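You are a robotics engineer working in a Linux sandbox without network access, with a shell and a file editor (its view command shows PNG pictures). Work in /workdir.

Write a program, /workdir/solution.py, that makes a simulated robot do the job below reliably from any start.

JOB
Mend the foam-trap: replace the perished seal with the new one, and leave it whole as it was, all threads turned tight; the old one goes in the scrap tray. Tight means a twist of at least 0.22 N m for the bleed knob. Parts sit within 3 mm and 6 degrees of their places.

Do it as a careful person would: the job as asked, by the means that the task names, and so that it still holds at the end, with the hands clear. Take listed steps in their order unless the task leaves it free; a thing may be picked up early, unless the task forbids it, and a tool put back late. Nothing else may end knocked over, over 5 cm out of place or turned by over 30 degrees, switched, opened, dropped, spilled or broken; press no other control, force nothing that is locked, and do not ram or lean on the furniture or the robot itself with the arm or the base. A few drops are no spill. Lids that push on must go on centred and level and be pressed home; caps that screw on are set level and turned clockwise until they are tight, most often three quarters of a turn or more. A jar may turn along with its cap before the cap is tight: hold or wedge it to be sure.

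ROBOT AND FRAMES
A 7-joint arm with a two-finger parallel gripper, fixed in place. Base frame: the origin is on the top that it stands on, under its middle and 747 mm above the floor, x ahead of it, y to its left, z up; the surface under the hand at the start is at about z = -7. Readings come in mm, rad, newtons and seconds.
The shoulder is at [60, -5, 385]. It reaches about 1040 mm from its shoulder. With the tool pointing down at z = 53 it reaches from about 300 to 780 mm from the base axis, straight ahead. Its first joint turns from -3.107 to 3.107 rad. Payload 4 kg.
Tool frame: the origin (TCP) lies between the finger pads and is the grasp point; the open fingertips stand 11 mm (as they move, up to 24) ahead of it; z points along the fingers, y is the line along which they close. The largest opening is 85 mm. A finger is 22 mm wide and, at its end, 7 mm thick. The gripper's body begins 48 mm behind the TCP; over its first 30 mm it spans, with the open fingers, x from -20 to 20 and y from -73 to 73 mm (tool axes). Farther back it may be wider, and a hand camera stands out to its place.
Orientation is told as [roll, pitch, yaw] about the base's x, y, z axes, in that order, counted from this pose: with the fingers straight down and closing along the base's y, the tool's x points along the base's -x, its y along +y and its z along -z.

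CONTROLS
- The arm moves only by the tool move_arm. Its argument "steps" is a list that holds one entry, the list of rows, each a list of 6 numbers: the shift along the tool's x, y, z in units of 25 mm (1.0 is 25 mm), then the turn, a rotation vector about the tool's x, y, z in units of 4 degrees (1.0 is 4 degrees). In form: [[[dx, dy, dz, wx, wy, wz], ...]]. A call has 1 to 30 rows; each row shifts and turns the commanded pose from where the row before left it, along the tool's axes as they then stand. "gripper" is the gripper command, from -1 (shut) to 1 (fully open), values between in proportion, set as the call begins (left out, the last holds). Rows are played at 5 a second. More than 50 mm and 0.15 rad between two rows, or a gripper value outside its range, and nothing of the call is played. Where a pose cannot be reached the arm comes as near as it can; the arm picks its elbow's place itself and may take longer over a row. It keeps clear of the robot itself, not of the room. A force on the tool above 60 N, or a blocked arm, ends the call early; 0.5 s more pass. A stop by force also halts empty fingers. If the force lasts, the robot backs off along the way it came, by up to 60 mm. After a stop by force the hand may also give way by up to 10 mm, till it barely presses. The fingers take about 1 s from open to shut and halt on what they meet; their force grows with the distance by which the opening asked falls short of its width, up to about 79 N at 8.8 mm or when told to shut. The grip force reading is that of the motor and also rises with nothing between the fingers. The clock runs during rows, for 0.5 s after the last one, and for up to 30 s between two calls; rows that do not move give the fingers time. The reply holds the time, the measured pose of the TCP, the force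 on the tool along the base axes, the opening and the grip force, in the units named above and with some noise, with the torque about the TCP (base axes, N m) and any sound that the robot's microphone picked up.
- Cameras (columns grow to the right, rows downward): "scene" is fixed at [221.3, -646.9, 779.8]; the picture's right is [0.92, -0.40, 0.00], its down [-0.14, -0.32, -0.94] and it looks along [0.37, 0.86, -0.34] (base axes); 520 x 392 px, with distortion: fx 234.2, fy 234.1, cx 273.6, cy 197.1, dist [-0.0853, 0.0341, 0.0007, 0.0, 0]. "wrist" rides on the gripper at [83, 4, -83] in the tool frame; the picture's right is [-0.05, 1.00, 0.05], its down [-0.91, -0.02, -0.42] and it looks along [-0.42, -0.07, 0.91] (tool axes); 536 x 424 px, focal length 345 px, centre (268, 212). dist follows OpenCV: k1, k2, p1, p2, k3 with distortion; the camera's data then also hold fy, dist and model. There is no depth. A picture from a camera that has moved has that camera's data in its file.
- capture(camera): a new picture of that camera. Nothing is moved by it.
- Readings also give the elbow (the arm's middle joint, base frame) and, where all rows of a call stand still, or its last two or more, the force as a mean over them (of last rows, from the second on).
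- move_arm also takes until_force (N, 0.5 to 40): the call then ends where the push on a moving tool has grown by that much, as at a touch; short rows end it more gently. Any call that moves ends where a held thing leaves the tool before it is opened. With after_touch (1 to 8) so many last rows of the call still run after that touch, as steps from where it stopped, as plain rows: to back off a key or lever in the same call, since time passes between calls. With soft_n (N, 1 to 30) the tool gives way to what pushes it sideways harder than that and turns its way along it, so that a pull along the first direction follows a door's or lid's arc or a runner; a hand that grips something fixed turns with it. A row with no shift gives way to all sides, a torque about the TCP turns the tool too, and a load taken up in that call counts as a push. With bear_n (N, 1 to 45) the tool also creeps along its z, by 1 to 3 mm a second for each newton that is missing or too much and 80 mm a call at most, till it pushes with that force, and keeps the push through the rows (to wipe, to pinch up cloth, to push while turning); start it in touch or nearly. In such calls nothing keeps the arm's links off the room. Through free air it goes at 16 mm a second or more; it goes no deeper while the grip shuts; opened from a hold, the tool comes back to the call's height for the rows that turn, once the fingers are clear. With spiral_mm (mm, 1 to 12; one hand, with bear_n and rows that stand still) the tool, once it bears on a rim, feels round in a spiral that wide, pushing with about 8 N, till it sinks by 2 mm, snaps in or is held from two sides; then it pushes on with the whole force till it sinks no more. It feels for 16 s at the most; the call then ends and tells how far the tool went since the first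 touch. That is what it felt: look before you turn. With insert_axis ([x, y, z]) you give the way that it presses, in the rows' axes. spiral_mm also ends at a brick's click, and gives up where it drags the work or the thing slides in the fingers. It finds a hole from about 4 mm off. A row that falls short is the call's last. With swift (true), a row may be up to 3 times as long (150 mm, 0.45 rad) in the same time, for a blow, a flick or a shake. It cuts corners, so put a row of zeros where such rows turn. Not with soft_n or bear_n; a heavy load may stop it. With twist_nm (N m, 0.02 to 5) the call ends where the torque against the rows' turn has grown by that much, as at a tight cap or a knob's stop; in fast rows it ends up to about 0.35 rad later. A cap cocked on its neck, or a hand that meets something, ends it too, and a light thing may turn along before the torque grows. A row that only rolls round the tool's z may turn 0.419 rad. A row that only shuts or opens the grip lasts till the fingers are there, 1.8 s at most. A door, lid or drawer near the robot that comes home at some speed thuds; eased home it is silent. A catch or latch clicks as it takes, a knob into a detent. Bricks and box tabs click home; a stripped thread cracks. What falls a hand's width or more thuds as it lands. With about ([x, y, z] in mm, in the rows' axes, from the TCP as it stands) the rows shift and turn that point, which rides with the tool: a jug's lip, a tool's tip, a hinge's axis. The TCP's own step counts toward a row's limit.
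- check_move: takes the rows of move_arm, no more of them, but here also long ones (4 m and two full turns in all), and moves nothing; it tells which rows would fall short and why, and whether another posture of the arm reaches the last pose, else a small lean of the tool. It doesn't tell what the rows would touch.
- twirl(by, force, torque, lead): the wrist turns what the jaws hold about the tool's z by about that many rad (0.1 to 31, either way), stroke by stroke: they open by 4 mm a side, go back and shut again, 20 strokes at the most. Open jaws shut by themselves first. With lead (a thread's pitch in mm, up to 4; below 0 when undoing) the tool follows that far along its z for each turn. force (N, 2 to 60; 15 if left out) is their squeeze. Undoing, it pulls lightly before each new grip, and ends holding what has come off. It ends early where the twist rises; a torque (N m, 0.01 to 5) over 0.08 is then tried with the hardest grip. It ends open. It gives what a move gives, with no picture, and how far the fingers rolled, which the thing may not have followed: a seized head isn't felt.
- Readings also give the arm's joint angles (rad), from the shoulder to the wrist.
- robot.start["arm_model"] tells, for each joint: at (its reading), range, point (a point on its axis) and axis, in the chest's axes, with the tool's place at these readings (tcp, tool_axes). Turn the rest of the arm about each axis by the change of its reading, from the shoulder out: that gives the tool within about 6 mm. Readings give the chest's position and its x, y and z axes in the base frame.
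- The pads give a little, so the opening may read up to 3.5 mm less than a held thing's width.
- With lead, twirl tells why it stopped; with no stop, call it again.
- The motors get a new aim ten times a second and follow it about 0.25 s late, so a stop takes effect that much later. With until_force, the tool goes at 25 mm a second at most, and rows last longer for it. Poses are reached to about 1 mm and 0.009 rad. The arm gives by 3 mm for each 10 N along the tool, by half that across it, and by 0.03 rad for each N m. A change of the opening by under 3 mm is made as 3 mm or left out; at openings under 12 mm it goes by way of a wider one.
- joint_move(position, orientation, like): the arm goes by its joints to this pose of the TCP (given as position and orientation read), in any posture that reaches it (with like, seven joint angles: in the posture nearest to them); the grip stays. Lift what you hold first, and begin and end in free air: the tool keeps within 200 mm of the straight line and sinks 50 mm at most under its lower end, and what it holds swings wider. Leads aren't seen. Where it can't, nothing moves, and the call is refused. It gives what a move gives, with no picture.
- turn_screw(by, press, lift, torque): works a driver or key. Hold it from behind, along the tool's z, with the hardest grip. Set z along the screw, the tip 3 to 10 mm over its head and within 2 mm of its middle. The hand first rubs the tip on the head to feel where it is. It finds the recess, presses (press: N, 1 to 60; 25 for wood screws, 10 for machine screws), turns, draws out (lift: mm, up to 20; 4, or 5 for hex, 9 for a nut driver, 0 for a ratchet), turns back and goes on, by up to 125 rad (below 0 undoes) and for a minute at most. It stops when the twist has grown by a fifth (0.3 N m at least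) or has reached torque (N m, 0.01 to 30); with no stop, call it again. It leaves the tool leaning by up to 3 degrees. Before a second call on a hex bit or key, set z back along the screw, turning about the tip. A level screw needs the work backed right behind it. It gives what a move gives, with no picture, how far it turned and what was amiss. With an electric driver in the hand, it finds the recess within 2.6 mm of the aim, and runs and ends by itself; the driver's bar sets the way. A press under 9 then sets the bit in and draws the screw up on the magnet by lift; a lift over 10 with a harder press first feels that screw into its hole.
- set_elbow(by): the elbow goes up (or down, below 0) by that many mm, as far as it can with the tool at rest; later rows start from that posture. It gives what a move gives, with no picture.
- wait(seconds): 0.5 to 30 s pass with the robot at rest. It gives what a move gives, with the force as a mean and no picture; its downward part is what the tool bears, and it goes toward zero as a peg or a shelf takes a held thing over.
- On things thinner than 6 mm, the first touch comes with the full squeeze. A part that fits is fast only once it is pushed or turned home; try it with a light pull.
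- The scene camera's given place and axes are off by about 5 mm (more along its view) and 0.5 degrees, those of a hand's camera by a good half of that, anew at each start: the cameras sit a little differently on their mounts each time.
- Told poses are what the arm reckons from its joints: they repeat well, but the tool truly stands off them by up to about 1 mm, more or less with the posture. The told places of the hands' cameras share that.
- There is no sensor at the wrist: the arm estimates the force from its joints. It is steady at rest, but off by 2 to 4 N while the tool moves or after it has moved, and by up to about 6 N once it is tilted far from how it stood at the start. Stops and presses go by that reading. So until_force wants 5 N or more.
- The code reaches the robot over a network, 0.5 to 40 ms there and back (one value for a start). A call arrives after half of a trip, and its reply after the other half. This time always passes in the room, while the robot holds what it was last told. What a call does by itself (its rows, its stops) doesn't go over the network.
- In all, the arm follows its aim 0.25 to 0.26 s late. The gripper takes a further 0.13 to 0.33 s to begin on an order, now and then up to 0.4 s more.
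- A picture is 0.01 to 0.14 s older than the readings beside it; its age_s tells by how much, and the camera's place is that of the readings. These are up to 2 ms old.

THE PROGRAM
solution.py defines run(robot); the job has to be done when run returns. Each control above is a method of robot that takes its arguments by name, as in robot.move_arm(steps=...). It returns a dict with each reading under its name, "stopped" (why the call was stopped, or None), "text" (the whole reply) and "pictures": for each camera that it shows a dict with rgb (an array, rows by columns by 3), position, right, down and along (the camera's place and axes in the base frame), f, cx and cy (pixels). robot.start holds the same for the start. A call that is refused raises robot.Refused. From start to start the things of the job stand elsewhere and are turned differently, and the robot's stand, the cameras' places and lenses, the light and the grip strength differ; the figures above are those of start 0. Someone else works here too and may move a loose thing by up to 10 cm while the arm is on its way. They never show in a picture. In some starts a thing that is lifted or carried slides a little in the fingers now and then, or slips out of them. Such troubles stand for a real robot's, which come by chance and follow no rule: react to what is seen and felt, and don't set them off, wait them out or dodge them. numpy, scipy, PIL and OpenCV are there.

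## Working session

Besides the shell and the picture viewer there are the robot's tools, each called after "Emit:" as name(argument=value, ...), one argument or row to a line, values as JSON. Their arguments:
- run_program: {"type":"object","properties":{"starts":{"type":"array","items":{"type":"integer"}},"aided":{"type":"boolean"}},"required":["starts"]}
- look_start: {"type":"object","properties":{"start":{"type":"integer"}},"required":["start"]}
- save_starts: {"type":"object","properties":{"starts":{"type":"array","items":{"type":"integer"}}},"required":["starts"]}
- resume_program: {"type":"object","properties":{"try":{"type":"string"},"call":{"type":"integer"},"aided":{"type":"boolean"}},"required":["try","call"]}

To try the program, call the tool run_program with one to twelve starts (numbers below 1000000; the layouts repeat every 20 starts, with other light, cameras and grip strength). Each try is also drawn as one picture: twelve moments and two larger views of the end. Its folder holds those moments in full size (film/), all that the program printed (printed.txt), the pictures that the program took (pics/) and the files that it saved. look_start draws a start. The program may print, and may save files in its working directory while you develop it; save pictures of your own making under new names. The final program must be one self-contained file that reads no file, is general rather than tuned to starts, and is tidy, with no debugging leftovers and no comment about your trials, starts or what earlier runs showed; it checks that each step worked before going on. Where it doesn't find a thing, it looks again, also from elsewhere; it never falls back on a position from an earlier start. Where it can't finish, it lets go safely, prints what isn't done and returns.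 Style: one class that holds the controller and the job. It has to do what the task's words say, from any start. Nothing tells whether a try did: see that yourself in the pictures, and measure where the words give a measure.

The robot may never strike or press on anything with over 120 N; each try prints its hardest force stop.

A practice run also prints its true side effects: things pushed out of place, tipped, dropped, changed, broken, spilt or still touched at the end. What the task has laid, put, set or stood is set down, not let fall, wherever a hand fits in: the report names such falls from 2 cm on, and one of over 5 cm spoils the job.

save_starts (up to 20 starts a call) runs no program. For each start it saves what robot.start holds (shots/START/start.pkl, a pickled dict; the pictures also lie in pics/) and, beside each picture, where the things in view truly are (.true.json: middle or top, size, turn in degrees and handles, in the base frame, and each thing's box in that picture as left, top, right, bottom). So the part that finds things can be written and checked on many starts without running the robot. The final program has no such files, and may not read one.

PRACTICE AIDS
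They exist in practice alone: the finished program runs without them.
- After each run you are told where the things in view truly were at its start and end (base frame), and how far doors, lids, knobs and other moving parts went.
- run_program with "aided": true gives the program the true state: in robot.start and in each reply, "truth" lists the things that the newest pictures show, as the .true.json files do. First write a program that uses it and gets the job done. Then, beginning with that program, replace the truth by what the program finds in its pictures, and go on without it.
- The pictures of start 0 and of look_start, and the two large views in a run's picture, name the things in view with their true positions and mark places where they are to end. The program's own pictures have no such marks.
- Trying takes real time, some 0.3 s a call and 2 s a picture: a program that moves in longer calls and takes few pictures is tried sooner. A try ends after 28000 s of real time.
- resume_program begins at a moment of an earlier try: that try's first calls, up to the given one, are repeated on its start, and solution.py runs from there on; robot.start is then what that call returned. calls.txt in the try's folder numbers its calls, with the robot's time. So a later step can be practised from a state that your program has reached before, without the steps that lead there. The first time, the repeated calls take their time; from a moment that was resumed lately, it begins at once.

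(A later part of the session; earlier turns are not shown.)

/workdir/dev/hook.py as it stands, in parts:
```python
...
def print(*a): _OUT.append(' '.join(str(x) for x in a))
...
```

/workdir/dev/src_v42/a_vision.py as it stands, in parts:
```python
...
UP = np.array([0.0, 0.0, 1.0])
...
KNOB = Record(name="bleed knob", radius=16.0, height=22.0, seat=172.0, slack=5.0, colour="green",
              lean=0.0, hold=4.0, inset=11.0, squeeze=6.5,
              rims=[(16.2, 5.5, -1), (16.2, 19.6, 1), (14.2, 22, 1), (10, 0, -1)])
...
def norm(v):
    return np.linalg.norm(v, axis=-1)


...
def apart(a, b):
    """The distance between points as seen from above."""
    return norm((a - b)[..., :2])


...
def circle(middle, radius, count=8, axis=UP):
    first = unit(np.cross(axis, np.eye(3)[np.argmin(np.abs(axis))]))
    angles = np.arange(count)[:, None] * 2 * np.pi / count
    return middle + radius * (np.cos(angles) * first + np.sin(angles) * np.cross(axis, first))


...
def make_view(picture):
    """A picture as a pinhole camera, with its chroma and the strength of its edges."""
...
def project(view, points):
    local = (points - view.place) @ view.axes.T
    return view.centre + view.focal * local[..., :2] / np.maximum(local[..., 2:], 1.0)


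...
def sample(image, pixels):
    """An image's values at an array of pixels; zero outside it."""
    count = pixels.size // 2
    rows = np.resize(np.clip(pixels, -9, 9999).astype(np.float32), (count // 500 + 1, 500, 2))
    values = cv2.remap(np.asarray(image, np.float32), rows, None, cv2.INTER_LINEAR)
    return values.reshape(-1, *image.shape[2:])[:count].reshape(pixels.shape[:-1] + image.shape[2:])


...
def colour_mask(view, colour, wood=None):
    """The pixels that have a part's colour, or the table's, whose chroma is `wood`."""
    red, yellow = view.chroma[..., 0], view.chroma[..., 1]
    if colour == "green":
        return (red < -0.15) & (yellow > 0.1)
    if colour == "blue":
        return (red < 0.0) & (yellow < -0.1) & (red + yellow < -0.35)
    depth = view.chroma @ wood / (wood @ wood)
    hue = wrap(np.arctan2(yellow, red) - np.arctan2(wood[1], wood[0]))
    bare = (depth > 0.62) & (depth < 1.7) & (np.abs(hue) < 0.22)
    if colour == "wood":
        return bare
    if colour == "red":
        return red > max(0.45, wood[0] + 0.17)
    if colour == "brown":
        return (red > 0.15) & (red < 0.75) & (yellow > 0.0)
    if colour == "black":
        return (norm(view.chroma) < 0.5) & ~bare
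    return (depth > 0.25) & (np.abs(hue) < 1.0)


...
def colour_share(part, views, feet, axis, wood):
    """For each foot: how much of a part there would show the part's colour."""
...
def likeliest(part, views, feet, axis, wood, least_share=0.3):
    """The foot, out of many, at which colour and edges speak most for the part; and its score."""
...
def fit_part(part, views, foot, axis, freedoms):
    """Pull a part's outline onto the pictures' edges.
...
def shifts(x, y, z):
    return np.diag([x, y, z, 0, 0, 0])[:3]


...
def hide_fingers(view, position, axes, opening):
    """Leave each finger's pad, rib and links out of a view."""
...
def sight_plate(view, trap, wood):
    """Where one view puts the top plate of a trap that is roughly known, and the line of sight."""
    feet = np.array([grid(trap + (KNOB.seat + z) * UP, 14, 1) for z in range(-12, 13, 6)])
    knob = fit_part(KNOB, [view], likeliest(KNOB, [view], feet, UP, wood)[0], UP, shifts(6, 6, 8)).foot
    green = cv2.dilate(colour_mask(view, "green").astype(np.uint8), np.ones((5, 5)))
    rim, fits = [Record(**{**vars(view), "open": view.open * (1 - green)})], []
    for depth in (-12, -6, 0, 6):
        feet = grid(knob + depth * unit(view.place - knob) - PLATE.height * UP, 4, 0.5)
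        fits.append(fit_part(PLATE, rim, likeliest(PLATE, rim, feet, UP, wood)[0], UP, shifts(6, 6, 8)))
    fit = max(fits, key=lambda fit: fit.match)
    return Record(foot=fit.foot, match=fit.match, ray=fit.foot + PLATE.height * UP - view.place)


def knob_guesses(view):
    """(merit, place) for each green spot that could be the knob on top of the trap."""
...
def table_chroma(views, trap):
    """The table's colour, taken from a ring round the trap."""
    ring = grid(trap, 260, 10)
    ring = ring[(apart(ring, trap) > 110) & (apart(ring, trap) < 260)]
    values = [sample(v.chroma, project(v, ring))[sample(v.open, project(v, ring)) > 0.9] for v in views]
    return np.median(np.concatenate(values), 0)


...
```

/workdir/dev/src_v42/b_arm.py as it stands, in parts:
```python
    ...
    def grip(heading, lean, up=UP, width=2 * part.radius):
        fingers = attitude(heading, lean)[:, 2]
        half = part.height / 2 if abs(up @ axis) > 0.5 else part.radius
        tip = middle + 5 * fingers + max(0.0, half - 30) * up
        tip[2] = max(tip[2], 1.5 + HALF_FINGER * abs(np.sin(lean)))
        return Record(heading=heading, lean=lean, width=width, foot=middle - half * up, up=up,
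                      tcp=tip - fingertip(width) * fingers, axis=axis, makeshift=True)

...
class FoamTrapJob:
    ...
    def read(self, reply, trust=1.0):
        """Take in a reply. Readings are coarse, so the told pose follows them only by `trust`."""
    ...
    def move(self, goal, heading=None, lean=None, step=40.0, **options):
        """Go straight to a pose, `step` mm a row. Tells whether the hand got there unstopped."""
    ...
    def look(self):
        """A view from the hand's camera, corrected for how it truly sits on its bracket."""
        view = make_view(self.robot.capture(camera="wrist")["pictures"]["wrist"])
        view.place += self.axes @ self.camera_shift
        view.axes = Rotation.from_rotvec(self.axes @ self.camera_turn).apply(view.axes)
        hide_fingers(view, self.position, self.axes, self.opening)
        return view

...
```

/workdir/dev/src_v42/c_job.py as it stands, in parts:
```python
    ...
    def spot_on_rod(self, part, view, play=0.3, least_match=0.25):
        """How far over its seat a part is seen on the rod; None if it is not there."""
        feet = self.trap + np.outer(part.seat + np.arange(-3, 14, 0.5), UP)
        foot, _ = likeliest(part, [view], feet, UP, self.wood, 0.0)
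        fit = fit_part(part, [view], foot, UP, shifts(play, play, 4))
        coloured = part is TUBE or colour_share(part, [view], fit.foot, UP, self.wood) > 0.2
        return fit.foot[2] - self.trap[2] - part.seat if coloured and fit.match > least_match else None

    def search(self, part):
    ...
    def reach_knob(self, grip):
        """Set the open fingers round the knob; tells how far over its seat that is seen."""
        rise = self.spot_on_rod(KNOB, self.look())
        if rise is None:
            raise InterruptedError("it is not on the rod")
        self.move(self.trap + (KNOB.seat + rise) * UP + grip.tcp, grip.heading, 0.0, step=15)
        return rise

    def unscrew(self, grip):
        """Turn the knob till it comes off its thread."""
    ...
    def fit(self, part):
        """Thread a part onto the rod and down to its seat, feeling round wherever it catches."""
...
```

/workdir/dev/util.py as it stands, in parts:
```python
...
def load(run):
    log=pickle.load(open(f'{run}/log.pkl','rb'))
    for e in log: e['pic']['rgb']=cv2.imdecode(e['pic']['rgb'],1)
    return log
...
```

Emit:
run_program(
  starts=[1016,1017,1018,1019,1020,1021,1022,1023,1024,1025,1026,1032],
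)

```text
start 1016: the program ran to its end; ended at 791 s after 276 calls; force stops 0; side effects: none; picture: runs/042_start1016/film.png
truly, at the start (base frame, mm): seal middle [623.0, 261.0, 5.0], turned -161.0 degrees; float middle [374.0, 166.0, 90.0], turned 13.0 degrees; sight tube middle [374.0, 166.0, 104.0], turned 13.0 degrees; top plate middle [374.0, 166.0, 162.0], turned 13.0 degrees; bleed knob middle [374.0, 166.0, 184.0], turned -136.0 degrees; scrap tray top [710.0, 167.0, 3.0], turned -2.0 degrees
truly, at the end (base frame, mm): float middle [373.0, 167.0, 90.0], turned 59.0 degrees; sight tube middle [374.0, 166.0, 104.0], turned 16.0 degrees; top plate middle [374.0, 166.0, 162.0], turned 12.0 degrees; bleed knob middle [374.0, 166.0, 182.0], turned -91.0 degrees; perished seal middle [709.0, 169.0, 9.0], turned 55.0 degrees; scrap tray top [711.0, 168.0, 3.0], turned -2.0 degrees
The float: it left the fingers; trying again.
The foam-trap is mended.

start 1017: the program ran to its end; ended at 794 s after 253 calls; force stops 0; side effects: none; picture: runs/042_start1017/film.png
truly, at the start (base frame, mm): seal middle [582.0, 299.0, -4.0], turned -172.0 degrees; float middle [429.0, 200.0, 81.0], turned 6.0 degrees; sight tube middle [429.0, 200.0, 95.0], turned 6.0 degrees; top plate middle [429.0, 200.0, 153.0], turned 6.0 degrees; bleed knob middle [429.0, 200.0, 173.0], turned 6.0 degrees; perished seal middle [429.0, 200.0, 54.0], turned 6.0 degrees; scrap tray top [701.0, 164.0, -6.0], turned -29.0 degrees
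truly, at the end (base frame, mm): float middle [428.0, 199.0, 81.0], turned 7.0 degrees; sight tube middle [429.0, 200.0, 95.0], turned 6.0 degrees; top plate middle [429.0, 199.0, 153.0], turned 12.0 degrees; bleed knob middle [429.0, 200.0, 173.0], turned -122.0 degrees; perished seal middle [701.0, 167.0, 0.0], turned 36.0 degrees; scrap tray top [701.0, 164.0, -6.0], turned -29.0 degrees
The foam-trap is mended.

start 1018: the program ran to its end; ended at 892 s after 424 calls; force stops 0; side effects: none; picture: runs/042_start1018/film.png
truly, at the start (base frame, mm): seal middle [257.0, 453.0, -1.0], turned -63.0 degrees; float middle [270.0, 569.0, 84.0], turned -84.0 degrees; sight tube middle [270.0, 569.0, 98.0], turned -84.0 degrees; top plate middle [270.0, 569.0, 156.0], turned -84.0 degrees; bleed knob middle [270.0, 569.0, 178.0], turned -5.0 degrees; perished seal middle [270.0, 569.0, 57.0], turned -84.0 degrees; scrap tray top [290.0, 331.0, -3.0], turned 10.0 degrees
truly, at the end (base frame, mm): seal middle [270.0, 569.0, 57.0], turned -165.0 degrees; float middle [270.0, 570.0, 84.0], turned -84.0 degrees; sight tube middle [271.0, 569.0, 98.0], turned -84.0 degrees; top plate middle [270.0, 569.0, 156.0], turned -84.0 degrees; bleed knob middle [270.0, 569.0, 184.0], turned 65.0 degrees; perished seal middle [291.0, 330.0, 3.0], turned -156.0 degrees; scrap tray top [290.0, 331.0, -3.0], turned 10.0 degrees; scrap tray middle [290.0, 331.0, 6.0], turned 10.0 degrees
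The bleed knob: it is not on the rod; trying again.
The bleed knob: it is not on the rod; trying again.
The bleed knob: it is not on the rod; trying again.
The bleed knob: it is not on the rod; trying again.
The bleed knob: it is not on the rod; trying again.
The bleed knob: it is not on the rod; trying again.
The bleed knob: it is not on the rod; trying again.
The bleed knob: it is not on the rod; trying again.
Stopped: the bleed knob could not be put in its place.
Not done: bleed knob screwed tight

start 1019: the program ran to its end; ended at 798 s after 265 calls; force stops 0; side effects: none; picture: runs/042_start1019/film.png
truly, at the start (base frame, mm): seal middle [562.0, 9.0, 4.0], turned 43.0 degrees; float middle [584.0, 176.0, 89.0], turned -134.0 degrees; sight tube middle [584.0, 176.0, 103.0], turned -134.0 degrees; top plate middle [584.0, 176.0, 161.0], turned -134.0 degrees; bleed knob middle [584.0, 176.0, 181.0], turned -134.0 degrees; scrap tray top [410.0, 89.0, 2.0], turned -139.0 degrees
truly, at the end (base frame, mm): seal middle [584.0, 176.0, 62.0], turned 33.0 degrees; float middle [585.0, 177.0, 89.0], turned 154.0 degrees; sight tube middle [585.0, 176.0, 103.0], turned -134.0 degrees; top plate middle [584.0, 177.0, 161.0], turned -135.0 degrees; bleed knob middle [584.0, 176.0, 181.0], turned 43.0 degrees; perished seal middle [413.0, 89.0, 8.0], turned -67.0 degrees; scrap tray top [410.0, 89.0, 2.0], turned -139.0 degrees; scrap tray middle [410.0, 89.0, 11.0], turned -139.0 degrees
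The foam-trap is mended.

start 1020: the program ran to its end; ended at 773 s after 235 calls; force stops 0; side effects: none; picture: runs/042_start1020/film.png
truly, at the start (base frame, mm): seal middle [587.0, 12.0, -1.0], turned 163.0 degrees; float middle [415.0, 131.0, 84.0], turned 4.0 degrees; sight tube middle [415.0, 131.0, 98.0], turned 4.0 degrees; top plate middle [415.0, 131.0, 156.0], turned 4.0 degrees; bleed knob middle [415.0, 131.0, 176.0], turned 4.0 degrees; perished seal middle [415.0, 131.0, 57.0], turned 4.0 degrees; scrap tray top [594.0, 191.0, -3.0], turned 63.0 degrees
truly, at the end (base frame, mm): seal middle [416.0, 132.0, 57.0], turned 168.0 degrees; float middle [414.0, 131.0, 84.0], turned 3.0 degrees; sight tube middle [416.0, 132.0, 98.0], turned 7.0 degrees; top plate middle [415.0, 132.0, 156.0], turned 3.0 degrees; bleed knob middle [415.0, 131.0, 176.0], turned -122.0 degrees; perished seal middle [596.0, 191.0, 3.0], turned 74.0 degrees; scrap tray top [594.0, 191.0, -3.0], turned 63.0 degrees; scrap tray middle [594.0, 191.0, 5.0], turned 63.0 degrees
The foam-trap is mended.

start 1021: the program ran to its end; ended at 763 s after 244 calls; force stops 0; side effects: none; picture: runs/042_start1021/film.png
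truly, at the start (base frame, mm): seal middle [390.0, 554.0, 2.0], turned -82.0 degrees; float middle [297.0, 369.0, 87.0], turned 39.0 degrees; sight tube middle [297.0, 369.0, 101.0], turned 39.0 degrees; top plate middle [297.0, 369.0, 159.0], turned 39.0 degrees; bleed knob middle [297.0, 369.0, 180.0], turned 90.0 degrees; scrap tray top [535.0, 475.0, 0.0], turned 9.0 degrees
truly, at the end (base frame, mm): float middle [298.0, 370.0, 87.0], turned 20.0 degrees; sight tube middle [297.0, 369.0, 101.0], turned 39.0 degrees; top plate middle [297.0, 369.0, 159.0], turned 39.0 degrees; bleed knob middle [297.0, 369.0, 179.0], turned -52.0 degrees; perished seal middle [534.0, 478.0, 6.0], turned 84.0 degrees; scrap tray top [536.0, 475.0, 0.0], turned 9.0 degrees; leaflet middle [2.0, 399.0, 129.0], turned 40.0 degrees
The foam-trap is mended.

start 1022: the program ran to its end; ended at 772 s after 245 calls; force stops 0; side effects: none; picture: runs/042_start1022/film.png
truly, at the start (base frame, mm): seal middle [495.0, 177.0, -4.0], turned 170.0 degrees; float middle [398.0, 291.0, 81.0], turned 11.0 degrees; sight tube middle [398.0, 291.0, 95.0], turned 11.0 degrees; top plate middle [398.0, 291.0, 153.0], turned 11.0 degrees; bleed knob middle [398.0, 291.0, 173.0], turned 11.0 degrees; perished seal middle [398.0, 291.0, 54.0], turned 11.0 degrees; scrap tray top [637.0, 436.0, -6.0], turned 24.0 degrees; leaflet middle [-35.0, 432.0, 123.0], turned 11.0 degrees
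truly, at the end (base frame, mm): float middle [399.0, 291.0, 81.0], turned 11.0 degrees; sight tube middle [398.0, 291.0, 95.0], turned 10.0 degrees; top plate middle [399.0, 291.0, 153.0], turned 9.0 degrees; bleed knob middle [398.0, 291.0, 173.0], turned -123.0 degrees; perished seal middle [636.0, 441.0, 0.0], turned 80.0 degrees; scrap tray top [638.0, 437.0, -6.0], turned 24.0 degrees
The foam-trap is mended.

start 1023: the program ran to its end; ended at 701 s after 223 calls; force stops 0; side effects: none; picture: runs/042_start1023/film.png
truly, at the start (base frame, mm): seal middle [546.0, 102.0, 3.0], turned -111.0 degrees; float middle [440.0, 267.0, 88.0], turned 12.0 degrees; sight tube middle [440.0, 267.0, 102.0], turned 12.0 degrees; top plate middle [440.0, 267.0, 160.0], turned 12.0 degrees; bleed knob middle [440.0, 267.0, 182.0], turned -144.0 degrees; perished seal middle [440.0, 267.0, 61.0], turned 12.0 degrees; scrap tray top [689.0, 307.0, 1.0], turned 171.0 degrees; leaflet middle [121.0, 485.0, 130.0], turned 7.0 degrees
truly, at the end (base frame, mm): float middle [441.0, 267.0, 88.0], turned 12.0 degrees; sight tube middle [440.0, 268.0, 102.0], turned 12.0 degrees; top plate middle [441.0, 268.0, 160.0], turned 11.0 degrees; bleed knob middle [440.0, 267.0, 180.0], turned -111.0 degrees; perished seal middle [689.0, 309.0, 7.0], turned 60.0 degrees; scrap tray top [689.0, 307.0, 1.0], turned 171.0 degrees
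The foam-trap is mended.

start 1024: the program ran to its end; ended at 781 s after 258 calls; force stops 0; side effects: none; picture: runs/042_start1024/film.png
truly, at the start (base frame, mm): seal middle [92.0, -435.0, 5.0], turned -178.0 degrees; float middle [135.0, -311.0, 90.0], turned -84.0 degrees; sight tube middle [135.0, -311.0, 104.0], turned -84.0 degrees; top plate middle [135.0, -311.0, 162.0], turned -84.0 degrees; bleed knob middle [135.0, -311.0, 182.0], turned -84.0 degrees; perished seal middle [135.0, -311.0, 63.0], turned -84.0 degrees; scrap tray top [214.0, -545.0, 3.0], turned -121.0 degrees
truly, at the end (base frame, mm): seal middle [136.0, -311.0, 63.0], turned -168.0 degrees; float middle [136.0, -312.0, 90.0], turned -83.0 degrees; sight tube middle [135.0, -311.0, 104.0], turned -87.0 degrees; top plate middle [135.0, -311.0, 162.0], turned -84.0 degrees; bleed knob middle [135.0, -311.0, 182.0], turned -175.0 degrees; perished seal middle [217.0, -545.0, 9.0], turned -59.0 degrees; scrap tray top [214.0, -545.0, 3.0], turned -121.0 degrees; scrap tray middle [214.0, -545.0, 12.0], turned -121.0 degrees
The foam-trap is mended.

start 1025: the program ran to its end; ended at 778 s after 287 calls; force stops 0; side effects: none; picture: runs/042_start1025/film.png
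truly, at the start (base frame, mm): seal middle [501.0, 141.0, -4.0], turned -147.0 degrees; float middle [331.0, 197.0, 81.0], turned -7.0 degrees; sight tube middle [331.0, 197.0, 95.0], turned -7.0 degrees; top plate middle [331.0, 197.0, 153.0], turned -7.0 degrees; bleed knob middle [331.0, 197.0, 175.0], turned 66.0 degrees; perished seal middle [331.0, 197.0, 54.0], turned -7.0 degrees; scrap tray top [622.0, 243.0, -6.0], turned 18.0 degrees; leaflet middle [168.0, 443.0, 123.0], turned -7.0 degrees
truly, at the end (base frame, mm): seal middle [331.0, 197.0, 54.0], turned -79.0 degrees; float middle [331.0, 198.0, 81.0], turned -7.0 degrees; sight tube middle [331.0, 197.0, 95.0], turned -6.0 degrees; top plate middle [331.0, 197.0, 153.0], turned 19.0 degrees; bleed knob middle [331.0, 197.0, 173.0], turned 144.0 degrees; perished seal middle [623.0, 244.0, 0.0], turned -76.0 degrees; scrap tray top [622.0, 243.0, -6.0], turned 18.0 degrees; leaflet middle [168.0, 443.0, 123.0], turned -7.0 degrees
The top plate: it left the fingers; trying again.
The foam-trap is mended.

start 1026: the program ran to its end; ended at 714 s after 225 calls; force stops 0; side effects: none; picture: runs/042_start1026/film.png
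truly, at the start (base frame, mm): seal middle [265.0, -503.0, 6.0], turned -172.0 degrees; float middle [194.0, -307.0, 91.0], turned -89.0 degrees; sight tube middle [194.0, -307.0, 105.0], turned -89.0 degrees; top plate middle [194.0, -307.0, 163.0], turned -89.0 degrees; bleed knob middle [194.0, -307.0, 184.0], turned 38.0 degrees; perished seal middle [194.0, -307.0, 64.0], turned -89.0 degrees; leaflet middle [406.0, 19.0, 132.0], turned -108.0 degrees
truly, at the end (base frame, mm): seal middle [194.0, -307.0, 64.0], turned -170.0 degrees; float middle [194.0, -309.0, 91.0], turned -88.0 degrees; sight tube middle [193.0, -307.0, 105.0], turned -89.0 degrees; top plate middle [194.0, -307.0, 163.0], turned 53.0 degrees; bleed knob middle [194.0, -307.0, 183.0], turned 96.0 degrees; scrap tray middle [151.0, -544.0, 12.0], turned 81.0 degrees
The foam-trap is mended.

start 1032: the program ran to its end; ended at 784 s after 272 calls; force stops 0; side effects: none; picture: runs/042_start1032/film.png
truly, at the start (base frame, mm): seal middle [144.0, 574.0, 2.0], turned -63.0 degrees; float middle [31.0, 414.0, 87.0], turned 57.0 degrees; sight tube middle [31.0, 414.0, 101.0], turned 57.0 degrees; top plate middle [31.0, 414.0, 159.0], turned 57.0 degrees; bleed knob middle [31.0, 414.0, 180.0], turned 160.0 degrees; scrap tray top [277.0, 664.0, 0.0], turned 12.0 degrees
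truly, at the end (base frame, mm): seal middle [30.0, 414.0, 60.0], turned -36.0 degrees; float middle [30.0, 414.0, 87.0], turned 57.0 degrees; sight tube middle [30.0, 413.0, 101.0], turned 57.0 degrees; top plate middle [31.0, 414.0, 159.0], turned 57.0 degrees; bleed knob middle [31.0, 414.0, 179.0], turned -146.0 degrees; perished seal middle [277.0, 665.0, 6.0], turned -51.0 degrees; scrap tray top [277.0, 664.0, 0.0], turned 12.0 degrees; leaflet middle [-287.0, 356.0, 128.0], turned 60.0 degrees
The foam-trap is mended.
```

```bash
cd /workdir && python - <<'EOF'
import glob,cv2,numpy as np,json
fs=sorted(glob.glob('runs/042_start1018/pics/*_wrist.png'))
for f in fs[-42:]:
    j=json.load(open(f[:-4]+'.json')); print(f[-13:-10],np.round(j['position']).astype(int).tolist(),np.round(j['along'],2).tolist(),end=' | ')
ims=[]
for f in fs[-40:-28]:
    im=cv2.resize(cv2.imread(f),(402,318),interpolation=cv2.INTER_AREA); cv2.putText(im,f[-13:-4],(3,14),0,0.5,(255,255,255),1); ims.append(im)
cv2.imwrite('dev/t.png',np.vstack([np.hstack(ims[i:i+4]) for i in range(0,12,4)]))
EOF
echo; grep -n twirl runs/042_start1018/calls.txt | cut -d: -f2 | tr '\n' ';'
```

```text
248 [301, 644, 288] [-0.12, -0.46, -0.88] | 253 [93, 556, 140] [0.21, -0.43, -0.88] | 260 [302, 644, 308] [-0.13, -0.46, -0.88] | 267 [302, 644, 290] [-0.13, -0.46, -0.88] | 294 [351, 581, 320] [-0.46, -0.14, -0.88] | 296 [351, 581, 319] [-0.46, -0.14, -0.88] | 300 [212, 626, 402] [0.38, -0.28, -0.88] | 303 [302, 644, 305] [-0.12, -0.47, -0.88] | 310 [301, 644, 309] [-0.12, -0.46, -0.88] | 317 [350, 583, 321] [-0.46, -0.14, -0.88] | 319 [350, 583, 321] [-0.46, -0.14, -0.88] | 323 [212, 626, 401] [0.38, -0.28, -0.88] | 326 [302, 644, 306] [-0.13, -0.46, -0.88] | 333 [301, 645, 309] [-0.12, -0.46, -0.88] | 340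 [350, 582, 321] [-0.46, -0.14, -0.88] | 342 [350, 582, 321] [-0.46, -0.14, -0.88] | 346 [212, 626, 401] [0.38, -0.29, -0.88] | 349 [301, 643, 305] [-0.13, -0.46, -0.88] | 356 [302, 644, 309] [-0.13, -0.46, -0.88] | 363 [350, 582, 321] [-0.45, -0.14, -0.88] | 365 [350, 582, 321] [-0.45, -0.14, -0.88] | 369 [210, 625, 400] [0.38, -0.29, -0.88] | 372 [301, 644, 306] [-0.12, -0.46, -0.88] | 379 [302, 644, 310] [-0.13, -0.46, -0.88] | 386 [350, 581, 322] [-0.46, -0.14, -0.88] | 388 [350, 581, 322] [-0.46, -0.14, -0.88] | 392 [211, 626, 401] [0.38, -0.28, -0.88] | 395 [301, 643, 306] [-0.12, -0.46, -0.88] | 402 [302, 644, 310] [-0.12, -0.46, -0.88] | 409 [349, 583, 322] [-0.45, -0.14, -0.88] | 411 [349, 582, 322] [-0.45, -0.14, -0.88] | 415 [210, 626, 401] [0.39, -0.28, -0.88] | 418 [300, 644, 306] [-0.13, -0.46, -0.88] | 425 [302, 644, 310] [-0.12, -0.46, -0.88] | 432 [349, 582, 322] [-0.45, -0.14, -0.88] | 434 [349, 582, 321] [-0.45, -0.14, -0.88] | 438 [210, 626, 401] [0.39, -0.29, -0.88] | 441 [301, 644, 306] [-0.13, -0.46, -0.88] | 448 [301, 644, 309] [-0.13, -0.46, -0.88] | 455 [350, 582, 321] [-0.45, -0.14, -0.88] | 457 [350, 582, 320] [-0.45, -0.14, -0.88] | 461 [211, 626, 401] [0.39, -0.28, -0.88] | 
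42 145.6 s twirl;45 216.6 s twirl;48 251.1 s twirl;274 621.1 s twirl;296 661.9 s twirl;318 702.7 s twirl;340 743.7 s twirl;362 784.4 s twirl;384 824.8 s twirl;406 865.4 s twirl;
```

View /workdir/dev/t.png

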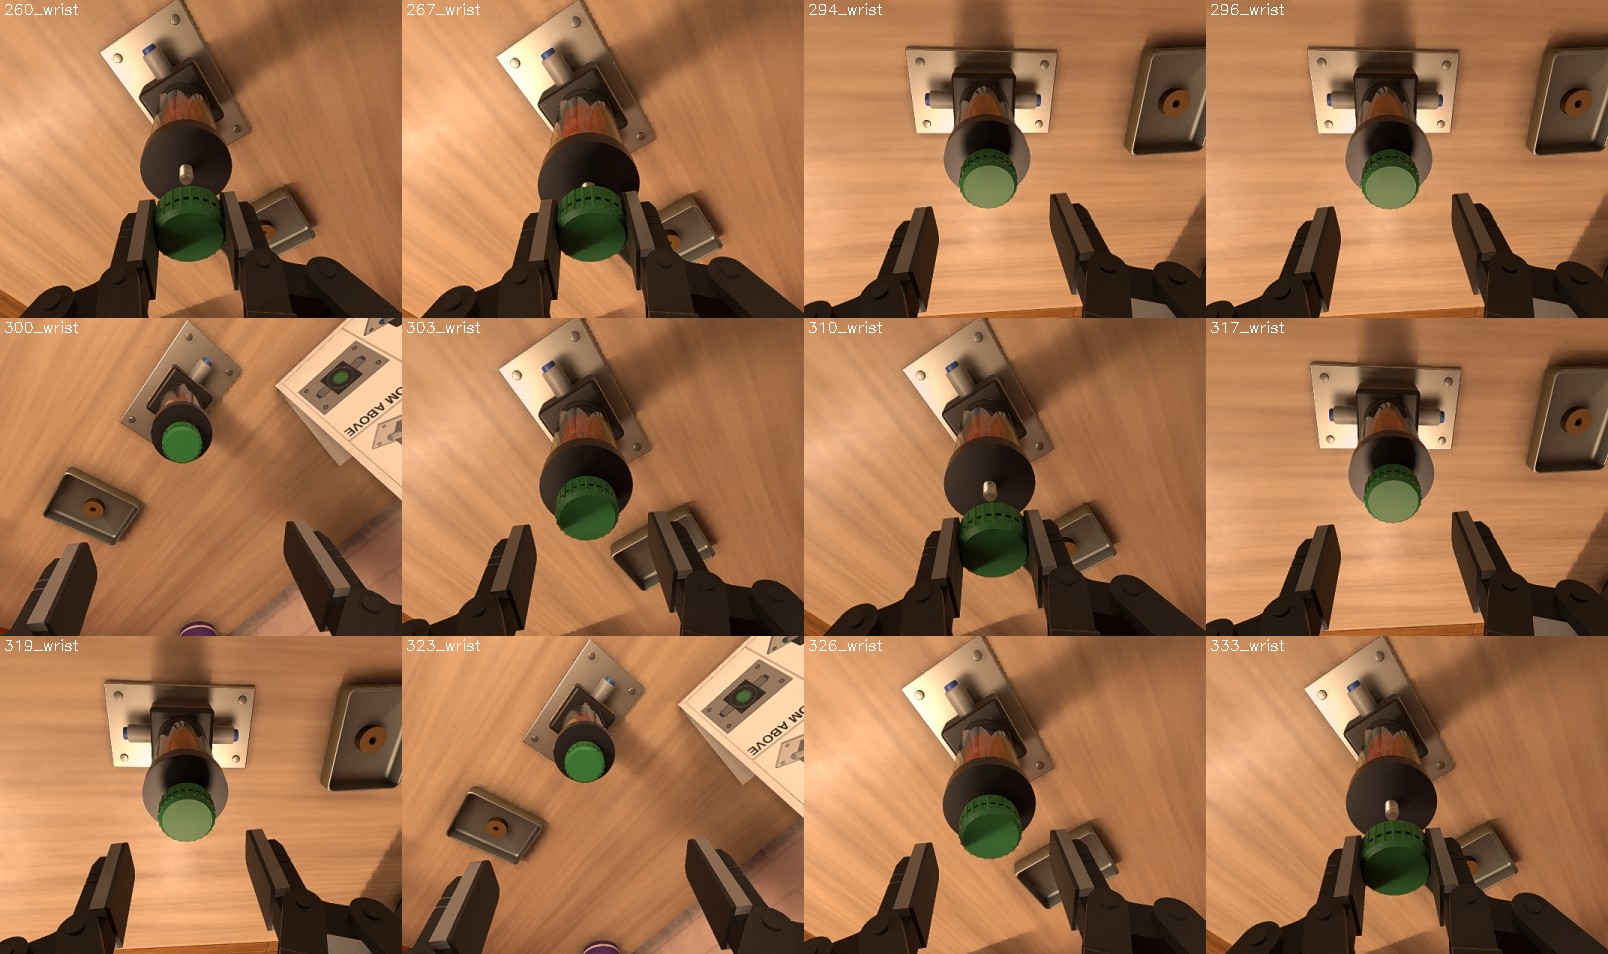

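```bash
cd /workdir && cat > dev/glare.py <<'EOF'
import sys,glob,json,pickle,cv2,numpy as np
sys.path.insert(0,'.'); import solution as S
from multiprocessing import Pool
np.set_printoptions(precision=2,suppress=True,linewidth=200)
def load(f):
    j=json.load(open(f[:-4]+'.json')); j['rgb']=cv2.imread(f)[...,::-1]; return S.make_view(j)
trap=np.array([270,569,-7.])
for n in ('296','300','303','319'):
    v=load('runs/042_start1018/pics/%s_wrist.png'%n); wood=S.table_chroma([v],trap)
    feet=trap+np.outer(S.KNOB.seat+np.arange(-3,14,.5),S.UP)
    foot,_=S.likeliest(S.KNOB,[v],feet,S.UP,wood,0.0); fit=S.fit_part(S.KNOB,[v],foot,S.UP,S.shifts(3,3,4))
    print(n,'match %.2f'%fit.match,'share',S.colour_share(S.KNOB,[v],fit.foot,S.UP,wood),'top',S.sample(v.chroma,S.project(v,S.circle(fit.foot+22*S.UP,6))).mean(0),'wood',wood)
P={'bleed knob':S.KNOB,'float':S.FLOAT,'seal':S.NEW_SEAL,'perished seal':S.OLD_SEAL,'top plate':S.PLATE}
def one(f):
    out=[]
    try: L=pickle.load(open(f,'rb'))
    except Exception: return out
    for e in L:
        if e.get('cam')!='wrist' or e.get('wood') is None or e.get('held'): continue
        ctx=' '.join(e['ctx']); names=[]
        if 'calibrate' in ctx or 'reach_knob' in ctx: names=['bleed knob']
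        elif 'spot_again' in ctx or e['ctx'] and e['ctx'][-1].startswith('fit:'):
            names=[k for k,p in P.items() if 'transfer:'+p.name in ctx]
        for k in names:
            t=e['truth'].get(k)
            if not t or 'centre' not in t or t.get('tilt'): continue
            p=dict(e['pic']); p['rgb']=cv2.imdecode(p['rgb'],1); v=S.make_view(p)
            foot=np.array(t['centre'])-P[k].height/2*S.UP; px=S.project(v,foot+P[k].height*S.UP)
            if not(30<px[0]<500 and 30<px[1]<390): continue
            top=np.median(S.sample(v.chroma,S.project(v,S.circle(foot+P[k].height*S.UP,P[k].radius*.55))),0)
            out.append((k,f.split('/')[1],e['n'],float(S.colour_share(P[k],[v],foot,S.UP,e['wood'])),*top,*e['wood']))
    return out
if __name__=='__main__':
    with Pool(8) as p: R=sum(p.map(one,sorted(glob.glob('runs/*/log.pkl'))),[])
    pickle.dump(R,open('dev/glare.pkl','wb'))
    for k in P:
        r=[x for x in R if x[0]==k]; A=np.array([x[3:] for x in r])
        print(k,len(r),'share<0.3:',(A[:,0]<.3).sum(),'red pct',np.percentile(A[:,1],[0,1,5,50,95,99,100]),'yellow',np.percentile(A[:,2],[0,1,50,99,100]))
        print('   ',[(x[1][:3]+x[1][9:],x[2],np.round(x[3:7],2).tolist()) for x in r if x[3]<.3][:8])
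    W=np.array([x[6:] for x in R]); print('wood',W.min(0),W.max(0))
EOF
nproc; time python dev/glare.py
```

```text
2
296 match 0.80 share 0.07811523 top [-0.07  0.41] wood [0.32 0.36]
300 match 0.62 share 0.99987495 top [-0.55  0.74] wood [0.36 0.4 ]
303 match 0.70 share 0.99987495 top [-0.45  0.69] wood [0.34 0.39]
319 match 0.81 share 0.085926756 top [-0.08  0.42] wood [0.32 0.36]
bleed knob 1552 share<0.3: 12 red pct [-1.05 -0.99 -0.87 -0.59 -0.23 -0.12  0.33] yellow [0.1  0.24 0.57 0.96 1.04]
    [('02472', 233, [0.27, -0.07, 0.51, 0.26]), ('0250', 404, [0.0, 0.17, 0.62, 0.14]), ('0250', 418, [0.0, 0.17, 1.0, 0.14]), ('0250', 420, [0.0, 0.17, 1.0, 0.14]), ('0250', 431, [0.0, 0.13, 0.32, 0.14]), ('0253', 421, [0.0, 0.25, 0.59, 0.26]), ('0253', 426, [0.0, 0.27, 0.68, 0.26]), ('0256', 386, [0.0, 0.33, 0.1, 0.29])]
float 198 share<0.3: 6 red pct [0.12 0.25 0.81 1.15 1.49 1.54 1.62] yellow [-0.22 -0.06  0.54  1.64  1.82]
    [('0253', 256, [0.0, 0.26, 0.69, 0.26]), ('0253', 262, [0.0, 0.25, 0.61, 0.26]), ('0253', 304, [0.0, 0.26, 0.67, 0.26]), ('0253', 309, [0.0, 0.25, 0.68, 0.26]), ('0253', 327, [0.0, 0.25, 0.69, 0.26]), ('040392', 174, [0.0, 0.12, 0.22, 0.25])]
seal 166 share<0.3: 8 red pct [-0.55 -0.52 -0.48 -0.34 -0.16  0.35  0.4 ] yellow [-0.65 -0.63 -0.4   0.35  0.69]
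    [('02214', 376, [0.0, 0.4, 0.3, 0.38]), ('02218', 367, [0.0, 0.35, 0.32, 0.29]), ('02218', 382, [0.0, 0.31, 0.31, 0.29]), ('02519', 222, [0.0, 0.35, 0.13, 0.31]), ('0253', 219, [0.0, 0.27, 0.69, 0.26]), ('0258', 197, [0.0, 0.28, 0.41, 0.29]), ('0258', 201, [0.0, 0.14, 0.21, 0.29]), ('02618', 219, [0.0, 0.31, 0.31, 0.29])]
perished seal 49 share<0.3: 0 red pct [0.28 0.3  0.33 0.45 0.57 0.58 0.59] yellow [0.22 0.23 0.41 0.73 0.77]
    []
top plate 206 share<0.3: 1 red pct [0.   0.03 0.05 0.12 0.2  0.33 0.7 ] yellow [-0.01  0.    0.12  0.23  0.64]
    [('041472', 201, [0.0, 0.34, 0.64, 0.35])]
wood [0.11 0.08] [0.52 1.08]
real	0m27.941s
user	0m49.072s
sys	0m5.336s
```

```bash
cd /workdir && python - <<'EOF'
import glob
def rep(old,new):
    hits=[f for f in glob.glob('src/*.py') if old in open(f).read()]
    assert len(hits)==1 and open(hits[0]).read().count(old)==1,(old,hits)
    s=open(hits[0]).read(); open(hits[0],'w').write(s.replace(old,new))
rep('''        return (red < -0.15) & (yellow > 0.1)
''','''        in_glare = (red < -0.02) & (np.abs(yellow - 0.42) < 0.17)
        return (red < -0.15) & (yellow > 0.1) | in_glare
''')
rep('''    knob = fit_part(KNOB, [view], likeliest(KNOB, [view], feet, UP, wood)[0], UP, shifts(6, 6, 8)).foot
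''','''    knob = fit_part(KNOB, [view], likeliest(KNOB, [view], feet, UP, wood, 0.0)[0], UP, shifts(6, 6, 8)).foot
''')
rep('''        """How far over its seat a part is seen on the rod; None if it is not there."""''',
'''        """How far over its seat a part is seen on the rod; None if it is not there.

        Glare can wash the colour out, so a very clear outline counts by itself.
        """''')
rep('''        return fit.foot[2] - self.trap[2] - part.seat if coloured and fit.match > least_match else None
''','''        seen = fit.match > (least_match if coloured else 0.65)
        return fit.foot[2] - self.trap[2] - part.seat if seen else None
''')
rep('''        rise = self.spot_on_rod(KNOB, self.look())
        if rise is None:
''','''        rise = self.spot_on_rod(KNOB, self.look())
        for side in (0.5, -0.5):
            if rise is None:
                self.move(self.aim, grip.heading + side)
                rise = self.spot_on_rod(KNOB, self.look())
        if rise is None:
''')
EOF
cat src/a_vision.py src/b_arm.py src/c_job.py > solution.py
cat > dev/glare2.py <<'EOF'
import sys,glob,json,pickle,cv2,numpy as np,time
sys.path.insert(0,'.'); sys.path.insert(0,'dev'); import solution as S, final_v42 as O
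from multiprocessing import Pool
np.set_printoptions(precision=2,suppress=True,linewidth=200)
def load(f):
    j=json.load(open(f[:-4]+'.json')); j['rgb']=cv2.imread(f)[...,::-1]; return S.make_view(j)
P={'bleed knob':S.KNOB,'float':S.FLOAT,'seal':S.NEW_SEAL,'perished seal':S.OLD_SEAL,'top plate':S.PLATE}
def one(f):
    out=[]; neg=[]
    try: L=pickle.load(open(f,'rb'))
    except Exception: return out,neg
    cal=[e for e in L if 'calibrate' in ' '.join(e.get('ctx',[])) and e.get('wood') is not None and e.get('trap') is not None]
    def view(e):
        p=dict(e['pic']); p['rgb']=cv2.imdecode(p['rgb'],1); v=S.make_view(p)
        v.place+=e['axes']@e['shift']; v.axes=S.Rotation.from_rotvec(e['axes']@e['turn']).apply(v.axes)
        S.hide_fingers(v,e['position'],e['axes'],e['opening']); return v
    for e in cal[len(f)%4::4]:
        v=view(e); a=S.sight_plate(v,e['trap'],e['wood']); b=O.sight_plate(v,e['trap'],e['wood'])
        out.append((S.norm(a.foot-b.foot),a.match,b.match))
    for e in L:
        c=e.get('ctx',[])
        if c and c[-1].startswith('search:') and e.get('trap') is not None:
            v=view(e)
            for k,p in P.items():
                if c[-1]!='search:'+p.name: continue
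                feet=e['trap']+np.outer(p.seat+np.arange(-3,14,.5),S.UP)
                fit=S.fit_part(p,[v],S.likeliest(p,[v],feet,S.UP,e['wood'],0.0)[0],S.UP,S.shifts(2,2,4))
                neg.append((k,round(float(fit.match),2),round(float(S.colour_share(p,[v],fit.foot,S.UP,e['wood'])),2)))
    return out,neg
if __name__=='__main__':
    trap=np.array([270,569,-7.])
    for n in ('296','319'):
        v=load('runs/042_start1018/pics/%s_wrist.png'%n); wood=S.table_chroma([v],trap)
        print(n,'share',S.colour_share(S.KNOB,[v],trap+180*S.UP,S.UP,wood))
    # first guess of the trap from the start pictures
    bad=0; n=0
    for f in sorted(glob.glob('shots/*/start.pkl')):
        s=pickle.load(open(f,'rb')); T=[t for j in glob.glob(f[:-9]+'pics/*.true.json') for t in (lambda d:d if isinstance(d,list) else d.get('things',[]))(json.load(open(j))) if t['name']=='bleed knob']
        V=[S.make_view(p) for p in s['pictures'].values()]; res=[]
        for M in (O,S):
            g=sorted([x for v in V for x in M.knob_guesses(v)],key=lambda x:-x[0])
            c=np.array(T[0].get('centre') or T[0].get('top')) if T else np.zeros(3)
            res.append((next((i for i,x in enumerate(g) if S.apart(x[1],c)<70),None),len(g)))
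        n+=1
        if res[0]!=res[1] or res[1][0]!=0: print(f,res)
    print(n,'starts')
    with Pool(2) as p: R=p.map(one,sorted(glob.glob('runs/0[2-4]*/log.pkl')))
    A=np.array(sum((r[0] for r in R),[])); print(len(A),'shift pct',np.percentile(A[:,0],[50,90,99,100]),'match new',np.percentile(A[:,1],[0,1,10,50]),'old',np.percentile(A[:,2],[0,1,10,50]))
    N=sum((r[1] for r in R),[])
    for k in P: print(k,sorted([x[1:] for x in N if x[0]==k and x[2]<=0.2])[-4:])
EOF
time python dev/glare2.py
```

```text
296 share 0.99987495
319 share 0.99987495
shots/0/start.pkl [(0, 2), (0, 4)]
shots/10/start.pkl [(0, 2), (0, 6)]
shots/11/start.pkl [(0, 2), (0, 4)]
shots/12/start.pkl [(0, 1), (0, 2)]
shots/13/start.pkl [(0, 2), (0, 5)]
shots/14/start.pkl [(0, 2), (0, 3)]
shots/15/start.pkl [(0, 1), (0, 5)]
shots/172/start.pkl [(0, 2), (0, 4)]
shots/19/start.pkl [(0, 2), (0, 3)]
shots/201/start.pkl [(0, 1), (0, 2)]
shots/218/start.pkl [(0, 2), (0, 3)]
shots/221/start.pkl [(0, 2), (0, 5)]
shots/226/start.pkl [(0, 1), (0, 3)]
shots/232/start.pkl [(0, 3), (0, 4)]
shots/241/start.pkl [(0, 3), (0, 4)]
shots/245/start.pkl [(0, 1), (0, 3)]
shots/258/start.pkl [(0, 1), (0, 2)]
shots/261/start.pkl [(0, 2), (0, 4)]
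shots/278/start.pkl [(0, 2), (0, 3)]
shots/298/start.pkl [(0, 2), (0, 3)]
shots/3/start.pkl [(0, 2), (0, 4)]
shots/312/start.pkl [(0, 1), (0, 3)]
shots/332/start.pkl [(0, 2), (0, 7)]
shots/372/start.pkl [(0, 2), (0, 3)]
shots/392/start.pkl [(0, 2), (0, 3)]
shots/472/start.pkl [(0, 2), (0, 6)]
shots/492/start.pkl [(0, 3), (0, 4)]
shots/512/start.pkl [(0, 2), (0, 3)]
shots/552/start.pkl [(0, 1), (0, 3)]
shots/9/start.pkl [(0, 2), (0, 3)]
60 starts
154 shift pct [0.01 0.16 0.41 0.58] match new [0.77 0.78 0.8  0.86] old [0.77 0.78 0.81 0.86]
bleed knob [(0.19, 0.0), (0.2, 0.0), (0.21, 0.0), (0.23, 0.0)]
float [(0.29, 0.0), (0.3, 0.0), (0.31, 0.0), (0.32, 0.0)]
seal [(0.34, 0.0), (0.36, 0.0), (0.38, 0.0), (0.39, 0.0)]
perished seal [(0.36, 0.0), (0.37, 0.0), (0.38, 0.16), (0.39, 0.0)]
top plate [(0.25, 0.02), (0.25, 0.12), (0.26, 0.0), (0.26, 0.12)]
real	0m34.254s
user	1m1.068s
sys	0m2.416s
```

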